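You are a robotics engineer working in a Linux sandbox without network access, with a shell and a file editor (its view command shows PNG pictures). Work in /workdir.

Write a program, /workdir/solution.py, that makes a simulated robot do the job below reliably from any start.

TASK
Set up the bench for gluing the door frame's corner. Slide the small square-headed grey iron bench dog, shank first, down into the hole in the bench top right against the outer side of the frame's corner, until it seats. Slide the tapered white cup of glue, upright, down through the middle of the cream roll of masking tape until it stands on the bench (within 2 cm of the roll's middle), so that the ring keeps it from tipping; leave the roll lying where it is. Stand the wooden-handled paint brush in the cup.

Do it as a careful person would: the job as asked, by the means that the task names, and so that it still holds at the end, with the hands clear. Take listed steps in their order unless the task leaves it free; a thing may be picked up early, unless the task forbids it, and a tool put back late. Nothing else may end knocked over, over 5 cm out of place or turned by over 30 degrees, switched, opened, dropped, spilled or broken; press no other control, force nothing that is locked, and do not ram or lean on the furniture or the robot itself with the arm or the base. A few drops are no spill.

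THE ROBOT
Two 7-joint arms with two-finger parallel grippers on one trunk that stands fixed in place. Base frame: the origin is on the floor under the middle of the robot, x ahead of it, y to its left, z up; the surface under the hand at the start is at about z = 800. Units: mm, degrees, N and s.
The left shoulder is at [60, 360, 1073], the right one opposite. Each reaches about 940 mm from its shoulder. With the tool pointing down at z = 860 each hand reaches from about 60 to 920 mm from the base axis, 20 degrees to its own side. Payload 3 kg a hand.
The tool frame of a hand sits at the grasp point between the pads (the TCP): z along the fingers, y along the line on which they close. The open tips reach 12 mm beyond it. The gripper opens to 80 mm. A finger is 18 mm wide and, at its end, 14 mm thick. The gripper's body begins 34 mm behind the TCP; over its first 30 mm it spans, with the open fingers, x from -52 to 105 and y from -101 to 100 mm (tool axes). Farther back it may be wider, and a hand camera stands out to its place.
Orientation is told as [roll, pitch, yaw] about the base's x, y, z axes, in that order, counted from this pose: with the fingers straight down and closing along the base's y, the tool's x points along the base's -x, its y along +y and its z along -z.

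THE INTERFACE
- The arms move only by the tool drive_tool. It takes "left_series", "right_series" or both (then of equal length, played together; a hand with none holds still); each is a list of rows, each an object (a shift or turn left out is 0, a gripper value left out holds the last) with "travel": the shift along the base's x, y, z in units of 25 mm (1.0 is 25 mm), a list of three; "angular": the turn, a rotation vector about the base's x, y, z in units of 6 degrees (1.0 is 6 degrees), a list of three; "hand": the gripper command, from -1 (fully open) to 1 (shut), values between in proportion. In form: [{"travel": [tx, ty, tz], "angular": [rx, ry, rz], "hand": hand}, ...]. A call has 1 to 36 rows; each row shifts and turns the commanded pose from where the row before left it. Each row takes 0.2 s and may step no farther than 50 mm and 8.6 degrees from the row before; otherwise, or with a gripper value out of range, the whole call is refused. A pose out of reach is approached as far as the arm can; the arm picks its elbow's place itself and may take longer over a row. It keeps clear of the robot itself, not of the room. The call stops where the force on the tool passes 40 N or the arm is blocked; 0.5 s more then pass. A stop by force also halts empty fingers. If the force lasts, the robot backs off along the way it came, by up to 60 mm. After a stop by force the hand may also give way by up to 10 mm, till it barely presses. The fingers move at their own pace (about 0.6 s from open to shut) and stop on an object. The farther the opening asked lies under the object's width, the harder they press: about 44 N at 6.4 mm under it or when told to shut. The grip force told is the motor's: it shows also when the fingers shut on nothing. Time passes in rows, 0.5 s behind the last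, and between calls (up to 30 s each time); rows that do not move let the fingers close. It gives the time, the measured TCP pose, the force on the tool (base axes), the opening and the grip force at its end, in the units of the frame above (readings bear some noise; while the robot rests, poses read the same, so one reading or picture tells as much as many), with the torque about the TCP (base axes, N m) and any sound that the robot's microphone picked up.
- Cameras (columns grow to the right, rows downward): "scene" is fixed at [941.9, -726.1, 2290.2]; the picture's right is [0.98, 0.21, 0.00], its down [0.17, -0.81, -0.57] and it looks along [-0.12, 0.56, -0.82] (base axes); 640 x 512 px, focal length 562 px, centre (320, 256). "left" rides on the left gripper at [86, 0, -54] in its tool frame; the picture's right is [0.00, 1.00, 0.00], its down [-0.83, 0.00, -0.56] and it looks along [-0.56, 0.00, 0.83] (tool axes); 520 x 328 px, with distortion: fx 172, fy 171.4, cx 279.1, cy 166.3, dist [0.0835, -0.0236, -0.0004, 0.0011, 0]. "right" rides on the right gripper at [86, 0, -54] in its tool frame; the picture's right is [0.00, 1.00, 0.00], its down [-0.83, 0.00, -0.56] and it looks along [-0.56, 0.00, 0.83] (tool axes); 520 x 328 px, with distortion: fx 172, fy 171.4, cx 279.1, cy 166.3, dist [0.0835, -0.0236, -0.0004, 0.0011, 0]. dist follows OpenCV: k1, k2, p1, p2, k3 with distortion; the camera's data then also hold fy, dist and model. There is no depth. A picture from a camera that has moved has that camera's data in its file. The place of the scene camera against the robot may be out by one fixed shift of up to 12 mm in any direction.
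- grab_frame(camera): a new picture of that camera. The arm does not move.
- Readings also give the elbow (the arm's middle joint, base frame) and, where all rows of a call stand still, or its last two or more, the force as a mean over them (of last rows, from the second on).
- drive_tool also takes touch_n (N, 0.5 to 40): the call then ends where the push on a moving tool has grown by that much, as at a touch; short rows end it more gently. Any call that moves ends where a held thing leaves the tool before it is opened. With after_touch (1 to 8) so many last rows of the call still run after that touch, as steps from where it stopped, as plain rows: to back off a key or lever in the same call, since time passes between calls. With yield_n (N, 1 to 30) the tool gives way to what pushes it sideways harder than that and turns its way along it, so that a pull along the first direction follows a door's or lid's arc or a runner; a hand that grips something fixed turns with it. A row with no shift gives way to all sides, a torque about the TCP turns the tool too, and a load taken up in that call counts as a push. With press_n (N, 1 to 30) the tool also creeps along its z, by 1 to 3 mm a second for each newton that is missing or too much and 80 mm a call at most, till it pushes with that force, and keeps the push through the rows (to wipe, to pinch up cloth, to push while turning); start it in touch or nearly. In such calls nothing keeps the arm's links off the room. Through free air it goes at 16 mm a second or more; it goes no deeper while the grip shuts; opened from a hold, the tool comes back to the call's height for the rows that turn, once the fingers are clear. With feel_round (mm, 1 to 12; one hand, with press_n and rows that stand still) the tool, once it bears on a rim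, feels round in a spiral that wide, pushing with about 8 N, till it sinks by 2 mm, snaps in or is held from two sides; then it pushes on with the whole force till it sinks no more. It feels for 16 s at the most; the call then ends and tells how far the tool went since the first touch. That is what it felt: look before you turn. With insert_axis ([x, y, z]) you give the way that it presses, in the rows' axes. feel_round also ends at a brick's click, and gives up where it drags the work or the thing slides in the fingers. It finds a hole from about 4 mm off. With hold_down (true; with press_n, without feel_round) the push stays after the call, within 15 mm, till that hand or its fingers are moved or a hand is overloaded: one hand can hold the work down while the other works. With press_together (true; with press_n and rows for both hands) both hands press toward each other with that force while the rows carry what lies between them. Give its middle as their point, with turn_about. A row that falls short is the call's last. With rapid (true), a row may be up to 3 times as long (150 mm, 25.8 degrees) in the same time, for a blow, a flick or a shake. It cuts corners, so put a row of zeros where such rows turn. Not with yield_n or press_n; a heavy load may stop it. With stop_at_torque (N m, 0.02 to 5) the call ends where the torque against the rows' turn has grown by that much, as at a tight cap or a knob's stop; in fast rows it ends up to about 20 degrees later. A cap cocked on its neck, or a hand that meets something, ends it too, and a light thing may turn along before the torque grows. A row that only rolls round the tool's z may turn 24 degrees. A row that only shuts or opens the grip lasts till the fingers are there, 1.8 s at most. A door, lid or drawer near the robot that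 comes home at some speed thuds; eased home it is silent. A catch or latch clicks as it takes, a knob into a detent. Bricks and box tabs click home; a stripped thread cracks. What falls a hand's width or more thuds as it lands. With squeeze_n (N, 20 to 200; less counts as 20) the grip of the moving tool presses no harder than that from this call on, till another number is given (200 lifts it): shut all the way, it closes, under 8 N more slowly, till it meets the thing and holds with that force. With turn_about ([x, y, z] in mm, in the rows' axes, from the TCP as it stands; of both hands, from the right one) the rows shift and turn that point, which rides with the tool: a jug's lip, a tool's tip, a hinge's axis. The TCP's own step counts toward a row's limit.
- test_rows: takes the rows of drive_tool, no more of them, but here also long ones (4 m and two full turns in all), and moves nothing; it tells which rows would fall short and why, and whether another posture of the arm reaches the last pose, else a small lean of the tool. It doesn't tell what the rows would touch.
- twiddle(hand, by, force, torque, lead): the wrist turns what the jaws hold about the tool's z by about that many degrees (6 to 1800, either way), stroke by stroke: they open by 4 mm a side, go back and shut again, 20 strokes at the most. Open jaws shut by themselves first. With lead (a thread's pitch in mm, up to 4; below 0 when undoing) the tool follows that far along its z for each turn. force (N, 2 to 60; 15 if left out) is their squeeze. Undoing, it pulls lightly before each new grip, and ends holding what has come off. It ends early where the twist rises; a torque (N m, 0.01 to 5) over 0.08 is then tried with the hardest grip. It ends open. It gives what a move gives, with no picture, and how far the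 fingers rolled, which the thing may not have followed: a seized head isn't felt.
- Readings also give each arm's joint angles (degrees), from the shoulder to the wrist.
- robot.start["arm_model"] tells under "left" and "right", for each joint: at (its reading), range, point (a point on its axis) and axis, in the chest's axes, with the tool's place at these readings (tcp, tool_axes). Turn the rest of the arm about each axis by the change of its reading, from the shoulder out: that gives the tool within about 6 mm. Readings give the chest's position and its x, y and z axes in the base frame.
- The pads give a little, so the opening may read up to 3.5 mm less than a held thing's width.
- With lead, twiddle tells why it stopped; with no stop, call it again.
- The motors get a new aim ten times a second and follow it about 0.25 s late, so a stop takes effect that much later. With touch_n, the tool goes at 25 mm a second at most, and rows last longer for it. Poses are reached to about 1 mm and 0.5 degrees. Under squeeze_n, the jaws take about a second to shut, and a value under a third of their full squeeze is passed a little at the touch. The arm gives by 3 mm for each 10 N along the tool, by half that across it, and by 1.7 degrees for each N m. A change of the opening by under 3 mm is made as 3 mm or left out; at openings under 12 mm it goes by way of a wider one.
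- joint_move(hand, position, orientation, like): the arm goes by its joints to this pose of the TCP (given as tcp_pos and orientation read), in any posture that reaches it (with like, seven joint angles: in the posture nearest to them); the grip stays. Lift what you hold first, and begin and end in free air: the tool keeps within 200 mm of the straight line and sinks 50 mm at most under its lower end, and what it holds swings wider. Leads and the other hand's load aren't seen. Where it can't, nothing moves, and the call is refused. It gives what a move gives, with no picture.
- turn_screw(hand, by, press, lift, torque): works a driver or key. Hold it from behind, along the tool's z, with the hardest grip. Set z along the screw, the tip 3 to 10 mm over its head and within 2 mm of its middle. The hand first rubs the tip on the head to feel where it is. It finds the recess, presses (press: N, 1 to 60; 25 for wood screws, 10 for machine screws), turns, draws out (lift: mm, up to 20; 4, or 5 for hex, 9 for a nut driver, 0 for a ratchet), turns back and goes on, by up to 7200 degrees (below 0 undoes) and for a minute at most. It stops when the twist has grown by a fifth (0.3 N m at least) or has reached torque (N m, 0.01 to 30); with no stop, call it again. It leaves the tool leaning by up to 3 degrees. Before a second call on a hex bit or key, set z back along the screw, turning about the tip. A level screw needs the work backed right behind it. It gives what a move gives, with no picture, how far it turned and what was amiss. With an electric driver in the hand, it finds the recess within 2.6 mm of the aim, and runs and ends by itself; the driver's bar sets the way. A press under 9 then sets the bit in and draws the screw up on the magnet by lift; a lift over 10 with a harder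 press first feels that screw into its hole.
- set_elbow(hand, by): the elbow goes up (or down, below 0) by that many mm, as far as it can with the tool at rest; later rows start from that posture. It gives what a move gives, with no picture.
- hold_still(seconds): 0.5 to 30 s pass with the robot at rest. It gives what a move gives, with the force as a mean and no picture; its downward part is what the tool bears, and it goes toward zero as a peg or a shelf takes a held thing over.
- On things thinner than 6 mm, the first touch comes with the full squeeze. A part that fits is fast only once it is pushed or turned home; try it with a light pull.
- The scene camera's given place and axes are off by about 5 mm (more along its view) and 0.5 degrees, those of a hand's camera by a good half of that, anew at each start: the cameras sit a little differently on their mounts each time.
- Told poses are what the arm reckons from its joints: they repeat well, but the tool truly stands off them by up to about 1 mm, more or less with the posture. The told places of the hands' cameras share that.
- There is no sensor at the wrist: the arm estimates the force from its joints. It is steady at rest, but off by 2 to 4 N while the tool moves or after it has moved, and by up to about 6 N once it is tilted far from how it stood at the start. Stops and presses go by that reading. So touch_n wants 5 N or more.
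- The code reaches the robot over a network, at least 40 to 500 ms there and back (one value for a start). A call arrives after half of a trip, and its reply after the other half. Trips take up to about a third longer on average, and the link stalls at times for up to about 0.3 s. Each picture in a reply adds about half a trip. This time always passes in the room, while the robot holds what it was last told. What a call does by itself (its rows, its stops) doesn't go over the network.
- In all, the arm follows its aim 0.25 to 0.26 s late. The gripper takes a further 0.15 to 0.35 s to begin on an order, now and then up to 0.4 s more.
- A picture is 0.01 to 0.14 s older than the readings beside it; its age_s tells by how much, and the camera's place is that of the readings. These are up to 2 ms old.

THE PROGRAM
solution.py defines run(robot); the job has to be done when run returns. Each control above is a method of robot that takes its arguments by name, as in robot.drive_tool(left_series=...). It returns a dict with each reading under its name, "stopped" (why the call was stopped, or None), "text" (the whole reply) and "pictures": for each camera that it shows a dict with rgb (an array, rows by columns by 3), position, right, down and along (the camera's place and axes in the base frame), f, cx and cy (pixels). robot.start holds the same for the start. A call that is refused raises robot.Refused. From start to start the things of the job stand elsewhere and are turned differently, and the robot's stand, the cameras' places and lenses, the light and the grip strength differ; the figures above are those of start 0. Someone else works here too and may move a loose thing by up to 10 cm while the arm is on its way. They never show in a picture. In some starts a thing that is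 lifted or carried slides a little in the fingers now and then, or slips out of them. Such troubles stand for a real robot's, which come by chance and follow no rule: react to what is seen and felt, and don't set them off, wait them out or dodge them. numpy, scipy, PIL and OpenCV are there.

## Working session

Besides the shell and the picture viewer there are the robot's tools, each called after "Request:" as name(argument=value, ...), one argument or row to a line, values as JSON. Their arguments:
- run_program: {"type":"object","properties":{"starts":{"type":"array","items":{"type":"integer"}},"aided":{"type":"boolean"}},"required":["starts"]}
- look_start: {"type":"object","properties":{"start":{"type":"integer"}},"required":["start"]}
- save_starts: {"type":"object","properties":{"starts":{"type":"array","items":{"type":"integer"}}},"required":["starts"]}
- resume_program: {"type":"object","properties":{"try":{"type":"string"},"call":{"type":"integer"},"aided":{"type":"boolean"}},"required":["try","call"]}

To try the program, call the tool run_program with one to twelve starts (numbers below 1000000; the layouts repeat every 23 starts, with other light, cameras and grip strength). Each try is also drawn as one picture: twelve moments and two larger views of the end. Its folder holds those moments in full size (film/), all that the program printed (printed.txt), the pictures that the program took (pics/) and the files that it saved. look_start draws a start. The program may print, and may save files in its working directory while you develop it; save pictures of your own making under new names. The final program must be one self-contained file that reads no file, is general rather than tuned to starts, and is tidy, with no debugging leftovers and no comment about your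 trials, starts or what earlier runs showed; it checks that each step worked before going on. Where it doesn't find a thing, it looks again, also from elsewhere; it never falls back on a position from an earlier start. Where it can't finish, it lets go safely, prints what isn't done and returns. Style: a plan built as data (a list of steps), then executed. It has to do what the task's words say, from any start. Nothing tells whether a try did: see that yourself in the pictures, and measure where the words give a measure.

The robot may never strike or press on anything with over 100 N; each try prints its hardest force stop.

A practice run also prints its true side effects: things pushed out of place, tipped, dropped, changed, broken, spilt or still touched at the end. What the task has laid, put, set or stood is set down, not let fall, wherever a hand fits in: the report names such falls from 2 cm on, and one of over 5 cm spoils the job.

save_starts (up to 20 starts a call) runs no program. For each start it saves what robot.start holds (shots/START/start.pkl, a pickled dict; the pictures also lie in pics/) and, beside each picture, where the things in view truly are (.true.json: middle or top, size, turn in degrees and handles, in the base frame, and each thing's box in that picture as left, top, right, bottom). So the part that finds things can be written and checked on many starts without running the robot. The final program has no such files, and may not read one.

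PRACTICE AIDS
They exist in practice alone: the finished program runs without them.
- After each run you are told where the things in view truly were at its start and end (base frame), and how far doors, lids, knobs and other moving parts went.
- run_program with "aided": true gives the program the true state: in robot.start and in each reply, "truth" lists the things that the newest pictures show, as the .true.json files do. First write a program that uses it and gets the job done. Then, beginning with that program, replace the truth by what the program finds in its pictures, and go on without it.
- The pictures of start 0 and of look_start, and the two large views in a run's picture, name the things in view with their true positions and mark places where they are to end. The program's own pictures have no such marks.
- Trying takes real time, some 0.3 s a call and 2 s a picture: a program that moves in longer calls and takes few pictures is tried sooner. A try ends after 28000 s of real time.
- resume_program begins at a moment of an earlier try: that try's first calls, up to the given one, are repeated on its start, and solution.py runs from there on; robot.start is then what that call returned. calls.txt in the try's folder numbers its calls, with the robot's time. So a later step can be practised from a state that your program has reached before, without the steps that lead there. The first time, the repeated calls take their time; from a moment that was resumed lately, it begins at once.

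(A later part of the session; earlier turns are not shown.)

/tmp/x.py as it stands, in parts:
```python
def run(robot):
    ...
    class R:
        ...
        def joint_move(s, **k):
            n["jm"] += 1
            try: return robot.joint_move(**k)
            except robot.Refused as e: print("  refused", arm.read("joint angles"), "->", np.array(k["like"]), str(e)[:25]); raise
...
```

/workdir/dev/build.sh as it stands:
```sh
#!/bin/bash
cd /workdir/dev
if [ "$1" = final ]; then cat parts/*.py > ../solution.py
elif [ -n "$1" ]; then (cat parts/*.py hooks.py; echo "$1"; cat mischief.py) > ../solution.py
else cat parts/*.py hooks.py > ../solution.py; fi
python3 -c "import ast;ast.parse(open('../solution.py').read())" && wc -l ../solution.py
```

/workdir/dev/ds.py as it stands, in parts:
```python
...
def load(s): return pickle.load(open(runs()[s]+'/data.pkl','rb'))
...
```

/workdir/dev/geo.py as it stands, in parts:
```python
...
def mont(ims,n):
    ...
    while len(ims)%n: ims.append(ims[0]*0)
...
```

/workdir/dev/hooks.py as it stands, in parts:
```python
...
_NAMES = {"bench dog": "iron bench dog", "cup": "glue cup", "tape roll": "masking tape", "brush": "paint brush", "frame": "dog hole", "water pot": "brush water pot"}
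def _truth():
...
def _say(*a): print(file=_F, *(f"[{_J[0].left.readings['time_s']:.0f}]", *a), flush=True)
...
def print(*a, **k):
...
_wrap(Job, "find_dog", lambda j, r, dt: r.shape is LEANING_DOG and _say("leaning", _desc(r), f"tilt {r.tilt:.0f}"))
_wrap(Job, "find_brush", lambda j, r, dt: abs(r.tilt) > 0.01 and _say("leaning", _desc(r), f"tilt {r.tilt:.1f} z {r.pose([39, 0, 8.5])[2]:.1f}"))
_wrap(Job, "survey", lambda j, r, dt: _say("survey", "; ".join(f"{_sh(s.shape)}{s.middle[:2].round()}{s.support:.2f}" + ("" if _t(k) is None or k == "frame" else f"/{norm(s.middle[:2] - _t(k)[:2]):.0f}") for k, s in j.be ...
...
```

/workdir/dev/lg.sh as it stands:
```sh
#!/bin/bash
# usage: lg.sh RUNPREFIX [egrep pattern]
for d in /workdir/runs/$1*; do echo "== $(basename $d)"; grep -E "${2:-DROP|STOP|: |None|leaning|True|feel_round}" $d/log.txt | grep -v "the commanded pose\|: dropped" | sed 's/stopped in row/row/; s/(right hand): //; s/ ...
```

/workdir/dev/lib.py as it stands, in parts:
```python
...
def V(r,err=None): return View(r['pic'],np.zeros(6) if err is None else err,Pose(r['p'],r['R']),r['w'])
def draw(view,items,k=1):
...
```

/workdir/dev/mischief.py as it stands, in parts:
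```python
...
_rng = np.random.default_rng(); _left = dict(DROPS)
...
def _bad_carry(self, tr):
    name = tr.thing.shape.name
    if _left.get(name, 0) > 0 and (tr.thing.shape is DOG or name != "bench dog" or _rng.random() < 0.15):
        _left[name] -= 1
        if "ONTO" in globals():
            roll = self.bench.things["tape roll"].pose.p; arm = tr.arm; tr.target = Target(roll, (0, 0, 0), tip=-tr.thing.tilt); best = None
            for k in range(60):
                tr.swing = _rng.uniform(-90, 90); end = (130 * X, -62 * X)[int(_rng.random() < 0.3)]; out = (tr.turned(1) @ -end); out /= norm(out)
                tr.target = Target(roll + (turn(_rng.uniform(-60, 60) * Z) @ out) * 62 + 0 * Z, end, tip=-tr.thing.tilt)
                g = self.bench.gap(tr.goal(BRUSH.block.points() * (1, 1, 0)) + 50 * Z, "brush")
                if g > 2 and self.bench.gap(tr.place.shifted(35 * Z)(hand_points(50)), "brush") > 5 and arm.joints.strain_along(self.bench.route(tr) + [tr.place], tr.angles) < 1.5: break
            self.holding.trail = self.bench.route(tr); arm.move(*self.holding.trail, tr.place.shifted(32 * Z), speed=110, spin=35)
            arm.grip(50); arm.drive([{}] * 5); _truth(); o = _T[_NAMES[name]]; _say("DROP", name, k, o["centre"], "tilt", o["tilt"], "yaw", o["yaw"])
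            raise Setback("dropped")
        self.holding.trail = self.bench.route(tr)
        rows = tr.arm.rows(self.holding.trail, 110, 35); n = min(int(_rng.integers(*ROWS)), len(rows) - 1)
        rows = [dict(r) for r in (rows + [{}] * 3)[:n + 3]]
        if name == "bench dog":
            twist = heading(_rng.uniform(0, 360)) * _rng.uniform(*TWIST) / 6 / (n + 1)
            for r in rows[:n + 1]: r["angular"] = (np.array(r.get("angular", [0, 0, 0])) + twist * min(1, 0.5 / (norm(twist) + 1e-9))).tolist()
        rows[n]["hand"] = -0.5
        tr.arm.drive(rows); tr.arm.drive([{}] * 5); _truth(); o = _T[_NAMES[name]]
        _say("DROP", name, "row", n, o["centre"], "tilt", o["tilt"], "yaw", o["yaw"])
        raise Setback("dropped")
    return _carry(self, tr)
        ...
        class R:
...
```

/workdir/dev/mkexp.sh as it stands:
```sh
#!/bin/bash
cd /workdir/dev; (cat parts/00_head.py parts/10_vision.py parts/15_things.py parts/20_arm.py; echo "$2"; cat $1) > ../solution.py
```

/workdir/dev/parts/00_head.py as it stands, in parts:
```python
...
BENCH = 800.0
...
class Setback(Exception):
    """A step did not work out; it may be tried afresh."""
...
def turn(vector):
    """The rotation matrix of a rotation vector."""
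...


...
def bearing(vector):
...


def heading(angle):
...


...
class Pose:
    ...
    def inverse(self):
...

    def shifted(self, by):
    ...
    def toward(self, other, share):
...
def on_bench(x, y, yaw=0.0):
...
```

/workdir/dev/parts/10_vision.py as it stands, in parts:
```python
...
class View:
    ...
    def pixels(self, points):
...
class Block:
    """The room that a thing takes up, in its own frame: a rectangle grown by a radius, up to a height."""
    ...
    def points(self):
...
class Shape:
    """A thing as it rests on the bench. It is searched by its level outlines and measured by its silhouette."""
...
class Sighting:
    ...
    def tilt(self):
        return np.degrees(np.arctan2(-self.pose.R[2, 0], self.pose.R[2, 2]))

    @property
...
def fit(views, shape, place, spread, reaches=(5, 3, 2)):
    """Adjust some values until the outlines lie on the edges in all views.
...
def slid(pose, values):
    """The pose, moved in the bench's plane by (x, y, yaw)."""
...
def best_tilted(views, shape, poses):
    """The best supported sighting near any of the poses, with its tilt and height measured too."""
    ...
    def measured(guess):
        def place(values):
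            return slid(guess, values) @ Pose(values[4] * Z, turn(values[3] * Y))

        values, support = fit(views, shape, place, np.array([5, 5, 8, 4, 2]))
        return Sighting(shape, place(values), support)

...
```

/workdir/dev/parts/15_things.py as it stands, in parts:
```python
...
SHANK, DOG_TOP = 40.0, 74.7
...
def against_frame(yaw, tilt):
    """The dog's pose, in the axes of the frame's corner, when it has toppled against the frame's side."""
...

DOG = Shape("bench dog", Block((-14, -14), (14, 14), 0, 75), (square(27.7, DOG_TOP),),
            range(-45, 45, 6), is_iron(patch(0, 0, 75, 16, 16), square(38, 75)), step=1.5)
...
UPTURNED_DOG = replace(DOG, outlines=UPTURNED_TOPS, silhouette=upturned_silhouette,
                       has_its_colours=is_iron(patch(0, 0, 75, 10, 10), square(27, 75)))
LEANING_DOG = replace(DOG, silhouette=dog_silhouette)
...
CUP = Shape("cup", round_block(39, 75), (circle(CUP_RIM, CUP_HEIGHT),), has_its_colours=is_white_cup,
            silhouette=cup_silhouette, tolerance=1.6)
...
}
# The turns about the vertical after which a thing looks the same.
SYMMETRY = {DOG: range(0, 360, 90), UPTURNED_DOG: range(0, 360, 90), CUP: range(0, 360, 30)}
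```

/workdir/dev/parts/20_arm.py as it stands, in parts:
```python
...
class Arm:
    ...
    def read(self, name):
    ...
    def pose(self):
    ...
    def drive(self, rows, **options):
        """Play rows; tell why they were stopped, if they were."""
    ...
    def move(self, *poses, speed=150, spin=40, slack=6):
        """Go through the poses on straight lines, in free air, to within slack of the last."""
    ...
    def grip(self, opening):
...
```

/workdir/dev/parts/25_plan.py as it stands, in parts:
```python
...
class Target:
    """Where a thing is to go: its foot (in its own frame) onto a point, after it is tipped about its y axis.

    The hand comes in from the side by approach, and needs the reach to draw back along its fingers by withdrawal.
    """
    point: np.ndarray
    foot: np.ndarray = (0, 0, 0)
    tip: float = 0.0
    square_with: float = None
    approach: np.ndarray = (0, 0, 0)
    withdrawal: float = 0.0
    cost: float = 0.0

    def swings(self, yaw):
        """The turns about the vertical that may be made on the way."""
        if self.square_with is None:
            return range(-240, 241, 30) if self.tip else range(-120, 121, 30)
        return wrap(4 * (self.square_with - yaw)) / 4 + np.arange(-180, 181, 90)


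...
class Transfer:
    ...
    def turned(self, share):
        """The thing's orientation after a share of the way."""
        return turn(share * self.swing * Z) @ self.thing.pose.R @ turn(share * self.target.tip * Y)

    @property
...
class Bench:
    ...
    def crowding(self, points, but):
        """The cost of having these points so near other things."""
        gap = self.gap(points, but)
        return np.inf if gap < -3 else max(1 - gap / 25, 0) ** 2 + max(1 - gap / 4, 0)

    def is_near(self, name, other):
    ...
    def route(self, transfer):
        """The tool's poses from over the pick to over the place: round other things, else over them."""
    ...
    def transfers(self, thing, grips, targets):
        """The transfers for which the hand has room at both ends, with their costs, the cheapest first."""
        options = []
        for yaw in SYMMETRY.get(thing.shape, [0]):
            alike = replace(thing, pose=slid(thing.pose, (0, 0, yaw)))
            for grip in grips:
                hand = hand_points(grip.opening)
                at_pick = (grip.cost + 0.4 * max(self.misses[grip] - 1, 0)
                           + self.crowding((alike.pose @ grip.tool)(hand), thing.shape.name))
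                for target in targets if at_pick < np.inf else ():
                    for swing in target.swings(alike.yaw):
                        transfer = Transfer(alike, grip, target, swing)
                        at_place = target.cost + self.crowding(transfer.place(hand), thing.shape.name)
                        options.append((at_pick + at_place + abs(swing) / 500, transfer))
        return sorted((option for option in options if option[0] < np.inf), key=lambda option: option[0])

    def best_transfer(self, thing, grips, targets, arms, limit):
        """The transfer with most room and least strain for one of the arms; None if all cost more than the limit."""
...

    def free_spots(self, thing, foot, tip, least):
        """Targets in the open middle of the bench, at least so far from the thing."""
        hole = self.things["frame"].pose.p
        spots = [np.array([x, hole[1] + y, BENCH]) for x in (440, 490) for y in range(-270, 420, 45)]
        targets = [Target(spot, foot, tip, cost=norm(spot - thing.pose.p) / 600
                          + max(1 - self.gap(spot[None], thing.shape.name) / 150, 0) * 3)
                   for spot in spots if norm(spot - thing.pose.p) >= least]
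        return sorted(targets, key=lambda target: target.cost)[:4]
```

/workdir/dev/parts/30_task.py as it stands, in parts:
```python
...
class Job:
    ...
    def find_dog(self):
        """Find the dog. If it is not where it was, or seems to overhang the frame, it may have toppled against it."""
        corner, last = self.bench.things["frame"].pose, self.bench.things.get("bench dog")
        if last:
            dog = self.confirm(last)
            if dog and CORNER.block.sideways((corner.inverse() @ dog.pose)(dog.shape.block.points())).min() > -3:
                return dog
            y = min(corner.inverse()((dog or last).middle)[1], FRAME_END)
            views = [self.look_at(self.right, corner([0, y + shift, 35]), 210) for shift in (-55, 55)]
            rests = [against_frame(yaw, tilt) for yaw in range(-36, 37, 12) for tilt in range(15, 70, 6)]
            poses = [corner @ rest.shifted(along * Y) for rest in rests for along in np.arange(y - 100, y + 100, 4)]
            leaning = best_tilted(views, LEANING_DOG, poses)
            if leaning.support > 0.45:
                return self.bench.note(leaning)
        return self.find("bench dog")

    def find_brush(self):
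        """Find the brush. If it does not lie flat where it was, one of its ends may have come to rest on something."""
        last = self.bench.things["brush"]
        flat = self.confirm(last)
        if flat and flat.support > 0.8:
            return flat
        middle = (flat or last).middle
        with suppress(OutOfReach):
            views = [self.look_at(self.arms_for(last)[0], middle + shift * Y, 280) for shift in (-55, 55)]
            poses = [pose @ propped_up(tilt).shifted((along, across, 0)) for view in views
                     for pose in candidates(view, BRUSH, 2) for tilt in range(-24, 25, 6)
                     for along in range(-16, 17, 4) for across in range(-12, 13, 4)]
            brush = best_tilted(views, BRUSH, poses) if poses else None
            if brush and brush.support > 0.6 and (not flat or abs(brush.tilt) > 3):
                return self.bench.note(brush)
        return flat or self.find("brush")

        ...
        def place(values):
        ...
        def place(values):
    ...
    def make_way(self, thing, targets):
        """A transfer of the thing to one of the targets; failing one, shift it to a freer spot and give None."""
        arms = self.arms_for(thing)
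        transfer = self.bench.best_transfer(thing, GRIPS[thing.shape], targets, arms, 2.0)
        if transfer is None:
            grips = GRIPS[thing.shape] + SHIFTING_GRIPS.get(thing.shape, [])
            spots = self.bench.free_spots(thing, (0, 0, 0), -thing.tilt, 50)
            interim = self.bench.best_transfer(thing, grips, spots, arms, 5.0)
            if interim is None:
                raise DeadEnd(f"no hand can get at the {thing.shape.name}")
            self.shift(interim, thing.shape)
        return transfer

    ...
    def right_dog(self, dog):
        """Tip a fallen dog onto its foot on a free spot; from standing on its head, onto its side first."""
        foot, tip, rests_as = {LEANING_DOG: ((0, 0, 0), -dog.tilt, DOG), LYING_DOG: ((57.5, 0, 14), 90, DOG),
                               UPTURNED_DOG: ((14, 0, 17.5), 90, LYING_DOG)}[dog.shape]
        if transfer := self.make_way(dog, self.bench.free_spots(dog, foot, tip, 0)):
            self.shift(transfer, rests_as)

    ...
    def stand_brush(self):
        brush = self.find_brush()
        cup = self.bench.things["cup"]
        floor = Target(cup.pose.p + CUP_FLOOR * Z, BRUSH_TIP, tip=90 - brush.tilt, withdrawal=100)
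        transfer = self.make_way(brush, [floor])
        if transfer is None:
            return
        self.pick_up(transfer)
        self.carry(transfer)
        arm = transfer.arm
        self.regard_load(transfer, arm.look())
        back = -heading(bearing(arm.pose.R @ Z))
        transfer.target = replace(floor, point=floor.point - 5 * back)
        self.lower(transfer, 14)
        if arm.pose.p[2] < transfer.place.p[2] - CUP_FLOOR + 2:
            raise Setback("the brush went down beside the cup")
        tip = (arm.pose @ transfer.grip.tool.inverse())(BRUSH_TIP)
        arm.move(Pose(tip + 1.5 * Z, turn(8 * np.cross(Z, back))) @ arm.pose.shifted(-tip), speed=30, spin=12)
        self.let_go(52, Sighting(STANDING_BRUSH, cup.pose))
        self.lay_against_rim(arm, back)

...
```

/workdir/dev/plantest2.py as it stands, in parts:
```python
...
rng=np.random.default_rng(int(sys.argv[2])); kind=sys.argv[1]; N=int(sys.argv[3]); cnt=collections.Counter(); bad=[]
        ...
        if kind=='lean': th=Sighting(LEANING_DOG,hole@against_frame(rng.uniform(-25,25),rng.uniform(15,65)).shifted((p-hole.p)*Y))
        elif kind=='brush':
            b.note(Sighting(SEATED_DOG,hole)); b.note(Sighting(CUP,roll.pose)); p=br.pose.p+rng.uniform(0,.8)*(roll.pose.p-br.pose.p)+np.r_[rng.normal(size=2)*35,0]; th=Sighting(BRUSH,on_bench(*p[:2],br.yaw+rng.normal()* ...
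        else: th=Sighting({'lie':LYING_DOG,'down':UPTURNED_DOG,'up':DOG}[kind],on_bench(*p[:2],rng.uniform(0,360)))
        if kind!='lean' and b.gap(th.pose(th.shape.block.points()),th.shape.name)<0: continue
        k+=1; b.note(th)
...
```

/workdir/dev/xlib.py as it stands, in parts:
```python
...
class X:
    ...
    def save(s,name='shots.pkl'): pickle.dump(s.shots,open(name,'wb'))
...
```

```bash
cd /workdir/dev; sed -i 's/            n\["jm"\] += 1/            n["jm"] += 1\n            if n["fake"] < n["ok"] + n["fail"] + n["other posture"] + 1 and n["jm"] > 2: n["fake"] += 1; raise robot.Refused("fake")/; s/k < 45/k < 25/; s/-90, 75/-85, 75/' /tmp/x.py; cat parts/*.py /tmp/x.py > ../solution.py
```

```text
(no output)
```

Request:
run_program(
  starts=[22],
  aided=true,
)

```text
start 22: the program ran to its end; ended at 371 s after 201 calls; force stops 0; side effects: none; picture: runs/033_start22/film.png
truly, at the start (base frame, mm): iron bench dog middle [567.0, -391.0, 837.0], turned 83.0 degrees; dog hole top [598.0, -180.0, 760.0], turned -90.0 degrees; glue cup middle [723.0, 125.0, 838.0], turned 121.0 degrees; bench end top [1080.0, 450.0, 800.0], turned -90.0 degrees; paint brush middle [281.0, 110.0, 808.0], turned -55.0 degrees; tape measure middle [537.0, -540.0, 833.0], turned -90.0 degrees; masking tape middle [677.0, 393.0, 812.0], turned -90.0 degrees
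truly, at the end (base frame, mm): iron bench dog middle [567.0, -391.0, 837.0], turned 83.0 degrees; dog hole top [598.0, -180.0, 760.0], turned -90.0 degrees; glue cup middle [723.0, 125.0, 838.0], turned 121.0 degrees; bench end top [1080.0, 450.0, 800.0], turned -90.0 degrees; paint brush middle [281.0, 110.0, 808.0], turned -55.0 degrees; packing block middle [450.0, 600.0, 820.0], turned -90.0 degrees; packing block middle [300.0, 600.0, 820.0], turned -90.0 degrees; tape measure middle [537.0, -540.0, 833.0], turned -90.0 degrees
FAIL fake [ 38.   7.  25. 131. -27.  39. -96.] [   8.   25.   11.  102.   29.  121. -152.] [  38.    0.   27.  128.  -19.   47. -104.] [ 429. -124. 1031.] [ 325.  119. 1024.]
Counter({'jm': 149, 'fake': 51, 'ok': 49, 'fail': 1})
```

```bash
cd /workdir/dev; python3 - <<'E'
p='mischief.py'; s=open(p).read()
s=s.replace('''        if "ONTO" in globals():''','''        if "AT_HOLE" in globals() and tr.thing.shape is DOG:
            arm = tr.arm; off = heading(_rng.uniform(110, 250)) * _rng.uniform(*AT_HOLE); h = _rng.choice([7, 7, 15, 28]); off[0] = min(off[0], -1)
            self.holding.trail = self.bench.route(tr); arm.move(*self.holding.trail, tr.place.shifted((SHANK + h) * Z + off), speed=110, spin=35)
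            arm.grip(54); arm.drive([{}] * 5); _truth(); o = _T[_NAMES[name]]; _say("DROP", off, h, np.array(o["centre"]) - tr.target.point, "tilt", o["tilt"], "yaw", o["yaw"])
            raise Setback("dropped")
        if "ONTO" in globals():''')
open(p,'w').write(s)
E
./build.sh 'DROPS={"bench dog":5}; AT_HOLE=(3,13); ROWS=(3,12); TWIST=(5,30); CUT=(3,5)'
```

```text
1601 ../solution.py
```

Request:
run_program(
  starts=[0,1,2,5,6,10],
  aided=true,
)

```text
start 0: the program ran to its end; ended at 628 s after 329 calls; force stops 0; side effects: none; picture: runs/034_start0/film.png
truly, at the start (base frame, mm): iron bench dog middle [454.0, -259.0, 837.0], turned 21.0 degrees; dog hole top [598.0, -80.0, 760.0], turned -90.0 degrees; glue cup middle [455.0, -90.0, 838.0], turned 171.0 degrees; bench end top [1080.0, 550.0, 800.0], turned -90.0 degrees; paint brush middle [452.0, 206.0, 808.0], turned 173.0 degrees; masking tape middle [777.0, 303.0, 812.0], turned -90.0 degrees; tape measure middle [537.0, -440.0, 833.0], turned -90.0 degrees
truly, at the end (base frame, mm): iron bench dog middle [598.0, -79.0, 797.0], turned -179.0 degrees; dog hole top [598.0, -80.0, 760.0], turned -90.0 degrees; glue cup middle [455.0, -90.0, 838.0], turned 171.0 degrees; bench end top [1080.0, 550.0, 800.0], turned -90.0 degrees; paint brush middle [452.0, 206.0, 808.0], turned 173.0 degrees; packing block middle [450.0, 700.0, 820.0], turned -90.0 degrees; packing block middle [300.0, 700.0, 820.0], turned -90.0 degrees; tape measure middle [537.0, -440.0, 833.0], turned -90.0 degrees

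start 1: the program ran to its end; ended at 466 s after 255 calls; force stops 0; side effects: none; picture: runs/034_start1/film.png
truly, at the start (base frame, mm): iron bench dog middle [536.0, -276.0, 837.0], turned -17.0 degrees; dog hole top [598.0, -180.0, 760.0], turned -90.0 degrees; glue cup middle [589.0, 156.0, 838.0], turned 80.0 degrees; bench end top [1080.0, 450.0, 800.0], turned -90.0 degrees; paint brush middle [373.0, -4.0, 808.0], turned 135.0 degrees; tape measure middle [537.0, -540.0, 833.0], turned -90.0 degrees
truly, at the end (base frame, mm): iron bench dog middle [599.0, -181.0, 837.0], turned 0.0 degrees; dog hole top [598.0, -180.0, 760.0], turned -90.0 degrees; glue cup middle [589.0, 156.0, 838.0], turned 80.0 degrees; paint brush middle [373.0, -4.0, 808.0], turned 135.0 degrees; packing block middle [450.0, 600.0, 820.0], turned -90.0 degrees; packing block middle [300.0, 600.0, 820.0], turned -90.0 degrees; tape measure middle [537.0, -540.0, 833.0], turned -90.0 degrees

start 2: the program ran to its end; ended at 360 s after 220 calls; force stops 0; side effects: none; picture: runs/034_start2/film.png
truly, at the start (base frame, mm): iron bench dog middle [502.0, -207.0, 837.0], turned -65.0 degrees; dog hole top [598.0, -80.0, 760.0], turned -90.0 degrees; glue cup middle [496.0, 149.0, 838.0], turned -40.0 degrees; bench end top [1080.0, 550.0, 800.0], turned -90.0 degrees; paint brush middle [544.0, 465.0, 808.0], turned 34.0 degrees; tape measure middle [537.0, -440.0, 833.0], turned -90.0 degrees; masking tape middle [690.0, 305.0, 812.0], turned -90.0 degrees
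truly, at the end (base frame, mm): iron bench dog middle [598.0, -75.0, 837.0], turned -87.0 degrees; dog hole top [598.0, -80.0, 760.0], turned -90.0 degrees; glue cup middle [496.0, 149.0, 838.0], turned -40.0 degrees; bench end top [1080.0, 550.0, 800.0], turned -90.0 degrees; paint brush middle [544.0, 465.0, 808.0], turned 34.0 degrees; packing block middle [450.0, 700.0, 820.0], turned -90.0 degrees; packing block middle [300.0, 700.0, 820.0], turned -90.0 degrees; tape measure middle [537.0, -440.0, 833.0], turned -90.0 degrees

start 5: the program ran to its end; ended at 642 s after 357 calls; force stops 0; side effects: none; picture: runs/034_start5/film.png
truly, at the start (base frame, mm): iron bench dog middle [462.0, -296.0, 837.0], turned -126.0 degrees; dog hole top [598.0, -130.0, 760.0], turned -90.0 degrees; glue cup middle [450.0, -89.0, 838.0], turned -15.0 degrees; bench end top [1080.0, 500.0, 800.0], turned -90.0 degrees; paint brush middle [462.0, 348.0, 808.0], turned 137.0 degrees; masking tape middle [662.0, 223.0, 812.0], turned -90.0 degrees; tape measure middle [537.0, -490.0, 833.0], turned -90.0 degrees
truly, at the end (base frame, mm): iron bench dog middle [599.0, -131.0, 837.0], turned -91.0 degrees; dog hole top [598.0, -130.0, 760.0], turned -90.0 degrees; glue cup middle [450.0, -89.0, 838.0], turned -15.0 degrees; bench end top [1080.0, 500.0, 800.0], turned -90.0 degrees; paint brush middle [462.0, 348.0, 808.0], turned 137.0 degrees; packing block middle [450.0, 650.0, 820.0], turned -90.0 degrees; packing block middle [300.0, 650.0, 820.0], turned -90.0 degrees; tape measure middle [537.0, -490.0, 833.0], turned -90.0 degrees

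start 6: the program ran to its end; ended at 623 s after 379 calls; force stops 0; side effects: none; picture: runs/034_start6/film.png
truly, at the start (base frame, mm): iron bench dog middle [616.0, -268.0, 837.0], turned -56.0 degrees; dog hole top [648.0, -30.0, 760.0], turned -90.0 degrees; glue cup middle [332.0, 148.0, 838.0], turned 161.0 degrees; bench end top [1130.0, 600.0, 800.0], turned -90.0 degrees; paint brush middle [544.0, 430.0, 808.0], turned 109.0 degrees; tape measure middle [587.0, -390.0, 833.0], turned -90.0 degrees
truly, at the end (base frame, mm): iron bench dog middle [647.0, -31.0, 797.0], turned 0.0 degrees; dog hole top [648.0, -30.0, 760.0], turned -90.0 degrees; glue cup middle [332.0, 148.0, 838.0], turned 161.0 degrees; bench end top [1130.0, 600.0, 800.0], turned -90.0 degrees; paint brush middle [544.0, 430.0, 808.0], turned 109.0 degrees; packing block middle [350.0, 750.0, 820.0], turned -90.0 degrees; packing block middle [500.0, 750.0, 820.0], turned -90.0 degrees; tape measure middle [587.0, -390.0, 833.0], turned -90.0 degrees

start 10: the program ran to its end; ended at 655 s after 372 calls; force stops 0; side effects: none; picture: runs/034_start10/film.png
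truly, at the start (base frame, mm): iron bench dog middle [580.0, 14.0, 837.0], turned 87.0 degrees; dog hole top [598.0, 120.0, 760.0], turned -90.0 degrees; glue cup middle [480.0, 347.0, 838.0], turned 102.0 degrees; bench end top [1080.0, 750.0, 800.0], turned -90.0 degrees; paint brush middle [513.0, 513.0, 808.0], turned 145.0 degrees; tape measure middle [537.0, -240.0, 833.0], turned -90.0 degrees
truly, at the end (base frame, mm): iron bench dog middle [597.0, 120.0, 797.0], turned 0.0 degrees; dog hole top [598.0, 120.0, 760.0], turned -90.0 degrees; glue cup middle [480.0, 347.0, 838.0], turned 102.0 degrees; bench end top [1080.0, 750.0, 800.0], turned -90.0 degrees; paint brush middle [513.0, 513.0, 808.0], turned 145.0 degrees; packing block middle [450.0, 900.0, 820.0], turned -90.0 degrees; packing block middle [300.0, 900.0, 820.0], turned -90.0 degrees
```

```bash
cd /workdir/dev; ./lg.sh 034 "DROP|Not done|Done|nowhere|seated True|leaning|feel_round|did not|STOP" 120; tail -14 ../runs/034_start1/log.txt | cut -c1-130;  tail -14 ../runs/034_start2/log.txt | cut -c1-130
```

```text
== 034_start0
[148] STOP [ 468.4 -237.9  893.3] row 4 the held thing left the tool; the comma
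[176] STOP [ 463.4 -236.1  893.5] row 4 the held thing left the tool; the comma
[206] STOP [ 502.  -182.5  893.6] row 8 the held thing left the tool; the comma
[246] STOP [ 513.7 -267.7  860.9] row 5 the held thing left the tool; the comma
[285] STOP [ 522.8 -268.1  850.3] row 6 the held thing left the tool; the comma
[326] STOP [ 463.5 -258.   850.9] row 14 the held thing left the tool; the comm
[368] DROP bench dog row 4 [458.0, -256.0, 814.0] tilt 90 yaw -35.0
[454] DROP [-2.5 -2.8  0. ] 28 [-84.6 -35.5  54. ] tilt 90 yaw 137.0
[605] feel_round [599.  -78.5 826.6]
[621] dog_is_seated True #53
Done: the dog is seated, the cup stands in the roll and the brush in the cup.
== 034_start1
[142] DROP [-12.5  -2.1   0. ] 15 [-13.3  -0.9  77. ] tilt 0 yaw 0.0
[186] DROP [-4.6  8.1  0. ] 7 [ 0.7  0.1 77. ] tilt 13 yaw 0.0
seat the bench dog in the hole: the bench dog is nowhere to be seen
Not done: seat the bench dog in the hole.
== 034_start10
[136] STOP [561.   29.3 893.9] row 5 the held thing left the tool; the comma
[168] DROP [-10.2  -7.1   0. ] 7 [-10.4  -7.9  77. ] tilt 0 yaw 90.0
[212] DROP [-2.5  6.1  0. ] 28 [-2.4  4.1 77. ] tilt 0 yaw 90.0
[256] DROP [-3.4  0.5  0. ] 7 [ 0.6  1.1 76. ] tilt 11 yaw 90.0
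[290] leaning LEANING_DOG [598. 121.] yaw 0 sup 0.77 err [ 0. -0.] tilt 11
[347] DROP [-3.1 -0.1  0. ] 7 [ 1.6  0.1 76. ] tilt 9 yaw 90.0
[380] leaning LEANING_DOG [598. 120.] yaw 0 sup 0.79 err [-1.  0.] tilt 9
[435] STOP [568.9 119.1 892.9] row 15 the held thing left the tool; the comm
[543] STOP [440.5 118.6 870.8] row 7 the held thing left the tool; the comma
[649] dog_is_seated True #63
Done: the dog is seated, the cup stands in the roll and the brush in the cup.
== 034_start2
[127] DROP [-3.4 -3.3  0. ] 28 [-0.8  5.9 77. ] tilt 19 yaw -87.0
seat the bench dog in the hole: the bench dog is nowhere to be seen
Not done: seat the bench dog in the hole.
== 034_start5
[147] DROP [-4.6 -1.7  0. ] 7 [ 0.2 -0.3 76. ] tilt 13 yaw -90.0
[180] leaning LEANING_DOG [ 597.3 -131.7] yaw 1 sup 0.76 err [-0.7 -0.7] tilt 13
[233] DROP [-2.7 -6.8  0. ] 7 [-2.8 -6.3 77. ] tilt 0 yaw -90.0
[280] DROP [-4.  -2.5  0. ] 15 [-4.8 -4.3 77. ] tilt 0 yaw -88.0
[327] DROP [-1.9 -3.3  0. ] 7 [-1.8 -4.3 77. ] tilt 0 yaw -87.0
[380] DROP [-5.1  6.1  0. ] 15 [ 1.2 -0.3 77. ] tilt 12 yaw -91.0
seat the bench dog in the hole: the bench dog is nowhere to be seen
Not done: seat the bench dog in the hole.
== 034_start6
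[126] STOP [602.9 -79.4 895. ] row 14 the held thing left the tool; the comm
[180] STOP [ 619.3 -108.7  849.8] row 4 the held thing left the tool; the comma
[309] DROP [-6.9  8.   0. ] 15 [-6.1  7.4 77. ] tilt 0 yaw -1.0
[348] DROP [-9.6 -6.1  0. ] 7 [-10.1  -7.6  77. ] tilt 0 yaw 2.0
[387] DROP [-1.4  2.8  0. ] 28 [-40.1   2.4  54. ] tilt 90 yaw 2.0
[463] STOP [598.4 -29.5 894.2] row 13 the held thing left the tool; the comm
[618] dog_is_seated True #64
Done: the dog is seated, the cup stands in the roll and the brush in the cup.
[186] DROP [-4.6  8.1  0. ] 7 [ 0.7  0.1 77. ] tilt 13 yaw 0.0
seat the bench dog in the hole: dropped
[201] dog_is_seated False #21
[210] confirm None #23
[233] confirm None #27
[361] confirm None #42
[380] confirm None #44
[408] confirm None #48
[429] confirm None #52
[444] confirm None #54
seat the bench dog in the hole: the bench dog is nowhere to be seen
[460] dog_is_seated False #56
Not done: seat the bench dog in the hole.
iron bench dog [599.0, -181.0, 837.0] tilt 13; glue cup [589.0, 156.0, 838.0] tilt 0; paint brush [373.0, -4.0, 808.0] tilt 0; 
[127] DROP [-3.4 -3.3  0. ] 28 [-0.8  5.9 77. ] tilt 19 yaw -87.0
seat the bench dog in the hole: dropped
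[139] dog_is_seated False #16
[147] confirm None #18
[168] confirm None #22
[279] confirm None #35
[295] confirm None #37
[308] confirm None #39
[330] confirm None #43
[342] confirm None #45
seat the bench dog in the hole: the bench dog is nowhere to be seen
[356] dog_is_seated False #47
Not done: seat the bench dog in the hole.
iron bench dog [598.0, -75.0, 837.0] tilt 19; glue cup [496.0, 149.0, 838.0] tilt 0; paint brush [544.0, 465.0, 808.0] tilt 0; 
```

```bash
cd /workdir/dev; python3 - <<'E'
def edit(p,*pairs):
    s=open(p).read()
    for a,b in pairs:
        assert s.count(a)==1,(p,a,s.count(a)); s=s.replace(a,b)
    open(p,'w').write(s)
edit('parts/10_vision.py',
('''        return np.degrees(np.arctan2(-self.pose.R[2, 0], self.pose.R[2, 2]))
''','''        return np.degrees(np.arccos(min(self.pose.R[2, 2], 1)))
'''),
('''            return slid(guess, values) @ Pose(values[4] * Z, turn(values[3] * Y))

        values, support = fit(views, shape, place, np.array([5, 5, 8, 4, 2]))
''','''            return Pose(guess.p + values[:3], guess.R @ turn(values[3:]))

        values, support = fit(views, shape, place, np.array([5, 5, 2, 4, 4, 8]))
'''))
edit('parts/15_things.py',
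('''DOG = Shape("bench dog", Block((-14''','''def cocked(yaw, direction, tilt):
    """The dog's pose, in the same axes, when it has tipped in a direction with an edge of its foot in the hole."""
    return Pose(Z - 7 * heading(direction), turn(tilt * heading(direction + 90)) @ turn(yaw * Z))


AGAINST_FRAME = [against_frame(yaw, tilt) for yaw in range(-36, 37, 12) for tilt in range(15, 70, 6)]
COCKED = [cocked(yaw, direction, tilt).shifted((x, y, 0)) for yaw in range(-36, 37, 18)
          for direction in range(-120, 121, 30) for tilt in range(8, 33, 6) for x, y in product((-2, 2), repeat=2)]

DOG = Shape("bench dog", Block((-14'''),
('''# The turns about the vertical after which a thing looks the same.
SYMMETRY = {DOG: range(0, 360, 90), UPTURNED_DOG: range(0, 360, 90), CUP: range(0, 360, 30)}
''','''# The least turn about its own z axis after which a thing looks the same.
SYMMETRY = {DOG: 90, UPTURNED_DOG: 90, LEANING_DOG: 90, CUP: 30}
'''))
edit('parts/25_plan.py',
('''onto a point, after it is tipped about its y axis.
''','''onto a point, tipped from level about its y axis.
'''),
('''        return turn(share * self.swing * Z) @ self.thing.pose.R @ turn(share * self.target.tip * Y)
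''','''        levelled = self.thing.pose.toward(on_bench(0, 0, self.thing.yaw), share)
        return turn(share * self.swing * Z) @ levelled.R @ turn(share * self.target.tip * Y)
'''),
('''        for yaw in SYMMETRY.get(thing.shape, [0]):
            alike = replace(thing, pose=slid(thing.pose, (0, 0, yaw)))
''','''        for yaw in range(0, 360, SYMMETRY.get(thing.shape, 360)):
            alike = replace(thing, pose=thing.pose @ Pose(np.zeros(3), turn(yaw * Z)))
'''),
('''    def free_spots(self, thing, foot, tip, least):''','''    def free_spots(self, thing, foot=(0, 0, 0), tip=0, least=0):'''))
edit('parts/30_task.py',
('''            rests = [against_frame(yaw, tilt) for yaw in range(-36, 37, 12) for tilt in range(15, 70, 6)]
            poses = [corner @ rest.shifted(along * Y) for rest in rests for along in np.arange(y - 100, y + 100, 4)]
            leaning = best_tilted(views, LEANING_DOG, poses)
''','''            rests = [rest.shifted(along * Y) for rest in AGAINST_FRAME for along in np.arange(y - 100, y + 100, 4)]
            leaning = best_tilted(views, LEANING_DOG, [corner @ rest for rest in rests + COCKED])
'''),
('it may have toppled against it."""','it may be leaning."""'),
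('(not flat or abs(brush.tilt) > 3)','(not flat or brush.tilt > 3)'),
('''            spots = self.bench.free_spots(thing, (0, 0, 0), -thing.tilt, 50)
            interim = self.bench.best_transfer(thing, grips, spots, arms, 5.0)
''','''            interim = self.bench.best_transfer(thing, grips, self.bench.free_spots(thing, least=50), arms, 5.0)
'''),
('LEANING_DOG: ((0, 0, 0), -dog.tilt, DOG)','LEANING_DOG: ((0, 0, 0), 0, DOG)'),
('self.bench.free_spots(dog, foot, tip, 0)','self.bench.free_spots(dog, foot, tip)'),
('tip=90 - brush.tilt','tip=90'))
E
sed -i 's/, tip=-tr.thing.tilt//g' mischief.py; sed -i 's/abs(r.tilt) > 0.01/r.tilt > 0.01/' hooks.py
cat > t31.py <<'E'
from lib import *
import pickle,sys,glob,time
np.set_printoptions(precision=1,suppress=True,linewidth=200)
ims=[]
for d in sorted(sum((glob.glob(f'../runs/{p}*') for p in sys.argv[1:]),[])):
    try: D=pickle.load(open(d+'/data.pkl','rb'))
    except Exception: continue
    for i,r in enumerate(D):
        if r['tag'].endswith('find_dog/look_at') and D[i-1]['tag']==r['tag']:
            vs=[V(q,q['err']) for q in D[i-1:i+1]]; _,p,R=r['things']['frame']; corner=Pose(p,R); o=r['truth']['iron bench dog']
            y=corner.inverse()((vs[0].tool.p+vs[1].tool.p)/2)[1]; t=time.time()
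            rests=[rest.shifted(a*Y) for rest in AGAINST_FRAME for a in np.arange(y-100,y+100,4)]
            s=best_tilted(vs,LEANING_DOG,[corner@q for q in rests+COCKED])
            print(d[8:],i,f'true tilt {o["tilt"]} at {np.array(o["centre"])-p} -> sup {s.support:.2f} tilt {s.tilt:.0f} dir {bearing(s.pose.R@Z):.0f} err {s.middle-o["centre"]} {time.time()-t:.0f}s')
            c=vs[1].pixels(s.middle).astype(int); im=np.pad(draw(vs[1],[(LEANING_DOG,s.pose)],3),((130,130),(130,130),(0,0))); ims.append(im[max(c[1],0)*3:,max(c[0],0)*3:][:260,:260])
save('a.png',mont([m for m in ims if m.shape[:2]==(260,260)],6))
E
python3 t31.py 034 017 018 019 02
```

```text
024_start10 3 true tilt 33 at [ -4.4 -99.8  37. ] -> sup 0.80 tilt 32 dir -0 err [-0.8 -0.   0.7] 4s
025_start51 19 true tilt 90 at [-191.7 -100.    14. ] -> sup 0.28 tilt 24 dir -131 err [186.2  90.   22.1] 5s
025_start56 19 true tilt 49 at [-18.4 -81.2  32. ] -> sup 0.76 tilt 49 dir -0 err [-0.2  0.6  0.6] 5s
025_start56 31 true tilt 50 at [-21.4 -30.2  31. ] -> sup 0.74 tilt 52 dir -0 err [0.8 0.  1.1] 5s
034_start1 25 true tilt 13 at [ 0.7  0.1 37. ] -> sup 0.74 tilt 13 dir -45 err [-0.2 -1.4  0.7] 5s
034_start10 33 true tilt 11 at [ 0.6  1.1 36. ] -> sup 0.78 tilt 10 dir -0 err [ 0.2 -0.  -0.1] 5s
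034_start10 43 true tilt 9 at [ 1.6  0.1 36. ] -> sup 0.78 tilt 9 dir 1 err [-0.8  0.1  0.5] 5s
034_start2 20 true tilt 19 at [-0.8  5.9 37. ] -> sup 0.77 tilt 19 dir 50 err [ 0.7 -0.2  0.2] 5s
034_start5 20 true tilt 13 at [ 0.2 -0.3 36. ] -> sup 0.77 tilt 13 dir 2 err [-0.6 -0.8  0.6] 5s
034_start5 45 true tilt 12 at [ 1.2 -0.3 37. ] -> sup 0.74 tilt 12 dir -46 err [-0.3 -1.4  0.3] 5s
```

View /workdir/dev/a.png

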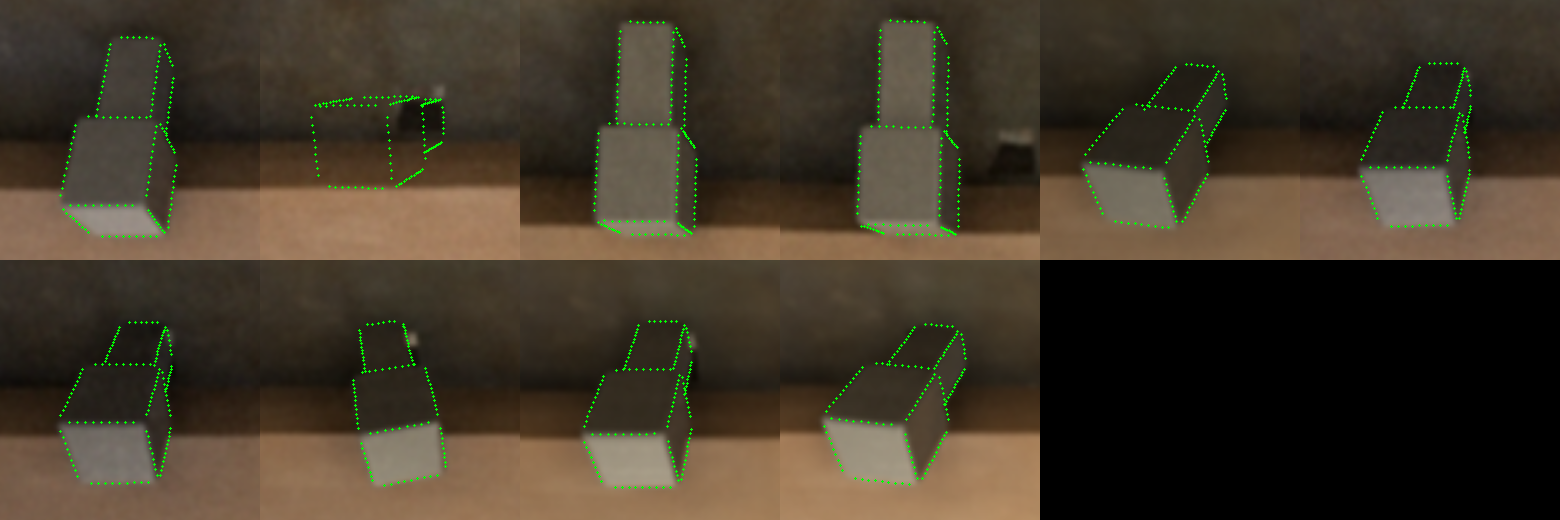

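```bash
cd /workdir/dev; python3 - <<'E'
def edit(p,*pairs):
    s=open(p).read()
    for a,b in pairs:
        assert s.count(a)==1,(p,a,s.count(a)); s=s.replace(a,b)
    open(p,'w').write(s)
edit('parts/25_plan.py',('''        return np.inf if gap < -3 else max(1 - gap / 25, 0) ** 2 + max(1 - gap / 4, 0)
''','''        if gap < -3 or points[:, 2].min() < BENCH - 1:
            return np.inf
        return max(1 - gap / 25, 0) ** 2 + max(1 - gap / 4, 0)
'''))
edit('plantest2.py',("        elif kind=='brush':\n","        elif kind=='cock': th=Sighting(LEANING_DOG,hole@cocked(rng.uniform(-10,10),rng.uniform(-70,70),rng.uniform(8,20)))\n        elif kind=='brush':\n"),("if kind!='lean' and","if kind not in('lean','cock') and"))
E
(time python3 plantest2.py cock 1 2; python3 plantest2.py lean 1 3; python3 plantest2.py down 1 3 ) > /tmp/a.txt 2>&1 & (python3 plantest2.py lie 1 4; python3 plantest2.py brush 1 3) > /tmp/b.txt 2>&1; wait; cat /tmp/a.txt /tmp/b.txt;  ./build.sh 'DROPS={"bench dog":4}; AT_HOLE=(3,10); ROWS=(3,12); TWIST=(5,30); CUT=(3,5)'
```

```text
cock {'g1': 5, 'g4': 2, 'g5': 31, 'g6': 7, 'g7': 1, 'shift': 46} 

real	0m36.945s
user	0m36.381s
sys	0m0.343s
lean {'NONE': 1, 'g0': 8, 'g1': 3, 'g2': 3, 'g3': 10, 'g4': 11, 'g5': 18, 'g6': 14, 'g7': 1, 'shift': 68} 2:[-24.  27.]y24t63
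down {'g0': 52, 'g1': 12, 'g2': 5, 'right': 64, 'shift': 5} 
lie {'g0': 23, 'g1': 5, 'g10': 5, 'g11': 2, 'g12': 1, 'g13': 3, 'g2': 23, 'g3': 7, 'g4': 4, 'g6': 11, 'g7': 4, 'g8': 2, 'g9': 2, 'right': 28, 'shift': 64} 
brush {'direct': 55, 'g0': 2, 'g3': 6, 'g4': 1, 'g5': 2, 'g6': 3, 'shift': 14} 
1611 ../solution.py
```

Request:
run_program(
  starts=[1,2,5,11,23,24],
  aided=true,
)

```text
start 1: the program ran to its end; ended at 531 s after 287 calls; force stops 0; side effects: none; picture: runs/035_start1/film.png
truly, at the start (base frame, mm): iron bench dog middle [536.0, -276.0, 837.0], turned -17.0 degrees; dog hole top [598.0, -180.0, 760.0], turned -90.0 degrees; glue cup middle [589.0, 156.0, 838.0], turned 80.0 degrees; bench end top [1080.0, 450.0, 800.0], turned -90.0 degrees; paint brush middle [373.0, -4.0, 808.0], turned 135.0 degrees; tape measure middle [537.0, -540.0, 833.0], turned -90.0 degrees
truly, at the end (base frame, mm): iron bench dog middle [597.0, -181.0, 797.0], turned 90.0 degrees; dog hole top [598.0, -180.0, 760.0], turned -90.0 degrees; glue cup middle [589.0, 156.0, 838.0], turned 80.0 degrees; paint brush middle [373.0, -4.0, 808.0], turned 135.0 degrees; packing block middle [450.0, 600.0, 820.0], turned -90.0 degrees; packing block middle [300.0, 600.0, 820.0], turned -90.0 degrees; tape measure middle [537.0, -540.0, 833.0], turned -90.0 degrees

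start 2: the program ran to its end; ended at 458 s after 290 calls; force stops 0; side effects: none; picture: runs/035_start2/film.png
truly, at the start (base frame, mm): iron bench dog middle [502.0, -207.0, 837.0], turned -65.0 degrees; dog hole top [598.0, -80.0, 760.0], turned -90.0 degrees; glue cup middle [496.0, 149.0, 838.0], turned -40.0 degrees; bench end top [1080.0, 550.0, 800.0], turned -90.0 degrees; paint brush middle [544.0, 465.0, 808.0], turned 34.0 degrees; tape measure middle [537.0, -440.0, 833.0], turned -90.0 degrees; masking tape middle [690.0, 305.0, 812.0], turned -90.0 degrees
truly, at the end (base frame, mm): iron bench dog middle [598.0, -81.0, 797.0], turned 2.0 degrees; dog hole top [598.0, -80.0, 760.0], turned -90.0 degrees; glue cup middle [496.0, 149.0, 838.0], turned -40.0 degrees; bench end top [1080.0, 550.0, 800.0], turned -90.0 degrees; paint brush middle [544.0, 465.0, 808.0], turned 34.0 degrees; packing block middle [450.0, 700.0, 820.0], turned -90.0 degrees; packing block middle [300.0, 700.0, 820.0], turned -90.0 degrees; tape measure middle [537.0, -440.0, 833.0], turned -90.0 degrees

start 5: the program ran to its end; ended at 508 s after 283 calls; force stops 0; side effects: none; picture: runs/035_start5/film.png
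truly, at the start (base frame, mm): iron bench dog middle [462.0, -296.0, 837.0], turned -126.0 degrees; dog hole top [598.0, -130.0, 760.0], turned -90.0 degrees; glue cup middle [450.0, -89.0, 838.0], turned -15.0 degrees; bench end top [1080.0, 500.0, 800.0], turned -90.0 degrees; paint brush middle [462.0, 348.0, 808.0], turned 137.0 degrees; masking tape middle [662.0, 223.0, 812.0], turned -90.0 degrees; tape measure middle [537.0, -490.0, 833.0], turned -90.0 degrees
truly, at the end (base frame, mm): iron bench dog middle [598.0, -130.0, 797.0], turned -90.0 degrees; dog hole top [598.0, -130.0, 760.0], turned -90.0 degrees; glue cup middle [450.0, -89.0, 838.0], turned -15.0 degrees; paint brush middle [462.0, 348.0, 808.0], turned 137.0 degrees; packing block middle [450.0, 650.0, 820.0], turned -90.0 degrees; packing block middle [300.0, 650.0, 820.0], turned -90.0 degrees; tape measure middle [537.0, -490.0, 833.0], turned -90.0 degrees

start 11: the program ran to its end; ended at 509 s after 285 calls; force stops 0; side effects: none; picture: runs/035_start11/film.png
truly, at the start (base frame, mm): iron bench dog middle [568.0, -264.0, 837.0], turned -64.0 degrees; dog hole top [598.0, -80.0, 760.0], turned -90.0 degrees; glue cup middle [337.0, 77.0, 838.0], turned -159.0 degrees; bench end top [1080.0, 550.0, 800.0], turned -90.0 degrees; paint brush middle [513.0, 287.0, 808.0], turned 146.0 degrees; tape measure middle [537.0, -440.0, 833.0], turned -90.0 degrees
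truly, at the end (base frame, mm): iron bench dog middle [598.0, -81.0, 797.0], turned -90.0 degrees; dog hole top [598.0, -80.0, 760.0], turned -90.0 degrees; glue cup middle [337.0, 77.0, 838.0], turned -159.0 degrees; bench end top [1080.0, 550.0, 800.0], turned -90.0 degrees; paint brush middle [513.0, 287.0, 808.0], turned 146.0 degrees; packing block middle [450.0, 700.0, 820.0], turned -90.0 degrees; packing block middle [300.0, 700.0, 820.0], turned -90.0 degrees; tape measure middle [537.0, -440.0, 833.0], turned -90.0 degrees

start 23: the program ran to its end; ended at 666 s after 345 calls; force stops 0; side effects: none; picture: runs/035_start23/film.png
truly, at the start (base frame, mm): iron bench dog middle [454.0, -259.0, 837.0], turned 21.0 degrees; dog hole top [598.0, -80.0, 760.0], turned -90.0 degrees; glue cup middle [455.0, -90.0, 838.0], turned 171.0 degrees; bench end top [1080.0, 550.0, 800.0], turned -90.0 degrees; paint brush middle [452.0, 206.0, 808.0], turned 173.0 degrees; masking tape middle [777.0, 303.0, 812.0], turned -90.0 degrees; tape measure middle [537.0, -440.0, 833.0], turned -90.0 degrees
truly, at the end (base frame, mm): iron bench dog middle [598.0, -79.0, 797.0], turned 90.0 degrees; dog hole top [598.0, -80.0, 760.0], turned -90.0 degrees; glue cup middle [455.0, -90.0, 838.0], turned 171.0 degrees; bench end top [1080.0, 550.0, 800.0], turned -90.0 degrees; paint brush middle [452.0, 206.0, 808.0], turned 173.0 degrees; packing block middle [450.0, 700.0, 820.0], turned -90.0 degrees; packing block middle [300.0, 700.0, 820.0], turned -90.0 degrees; tape measure middle [537.0, -440.0, 833.0], turned -90.0 degrees

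start 24: the program ran to its end; ended at 550 s after 296 calls; force stops 0; side effects: none; picture: runs/035_start24/film.png
truly, at the start (base frame, mm): iron bench dog middle [536.0, -276.0, 837.0], turned -17.0 degrees; dog hole top [598.0, -180.0, 760.0], turned -90.0 degrees; glue cup middle [589.0, 156.0, 838.0], turned 80.0 degrees; bench end top [1080.0, 450.0, 800.0], turned -90.0 degrees; paint brush middle [373.0, -4.0, 808.0], turned 135.0 degrees
truly, at the end (base frame, mm): iron bench dog middle [598.0, -181.0, 797.0], turned 1.0 degrees; dog hole top [598.0, -180.0, 760.0], turned -90.0 degrees; glue cup middle [589.0, 156.0, 838.0], turned 80.0 degrees; paint brush middle [373.0, -4.0, 808.0], turned 135.0 degrees; packing block middle [450.0, 600.0, 820.0], turned -90.0 degrees; packing block middle [300.0, 600.0, 820.0], turned -90.0 degrees; tape measure middle [537.0, -540.0, 833.0], turned -90.0 degrees
```

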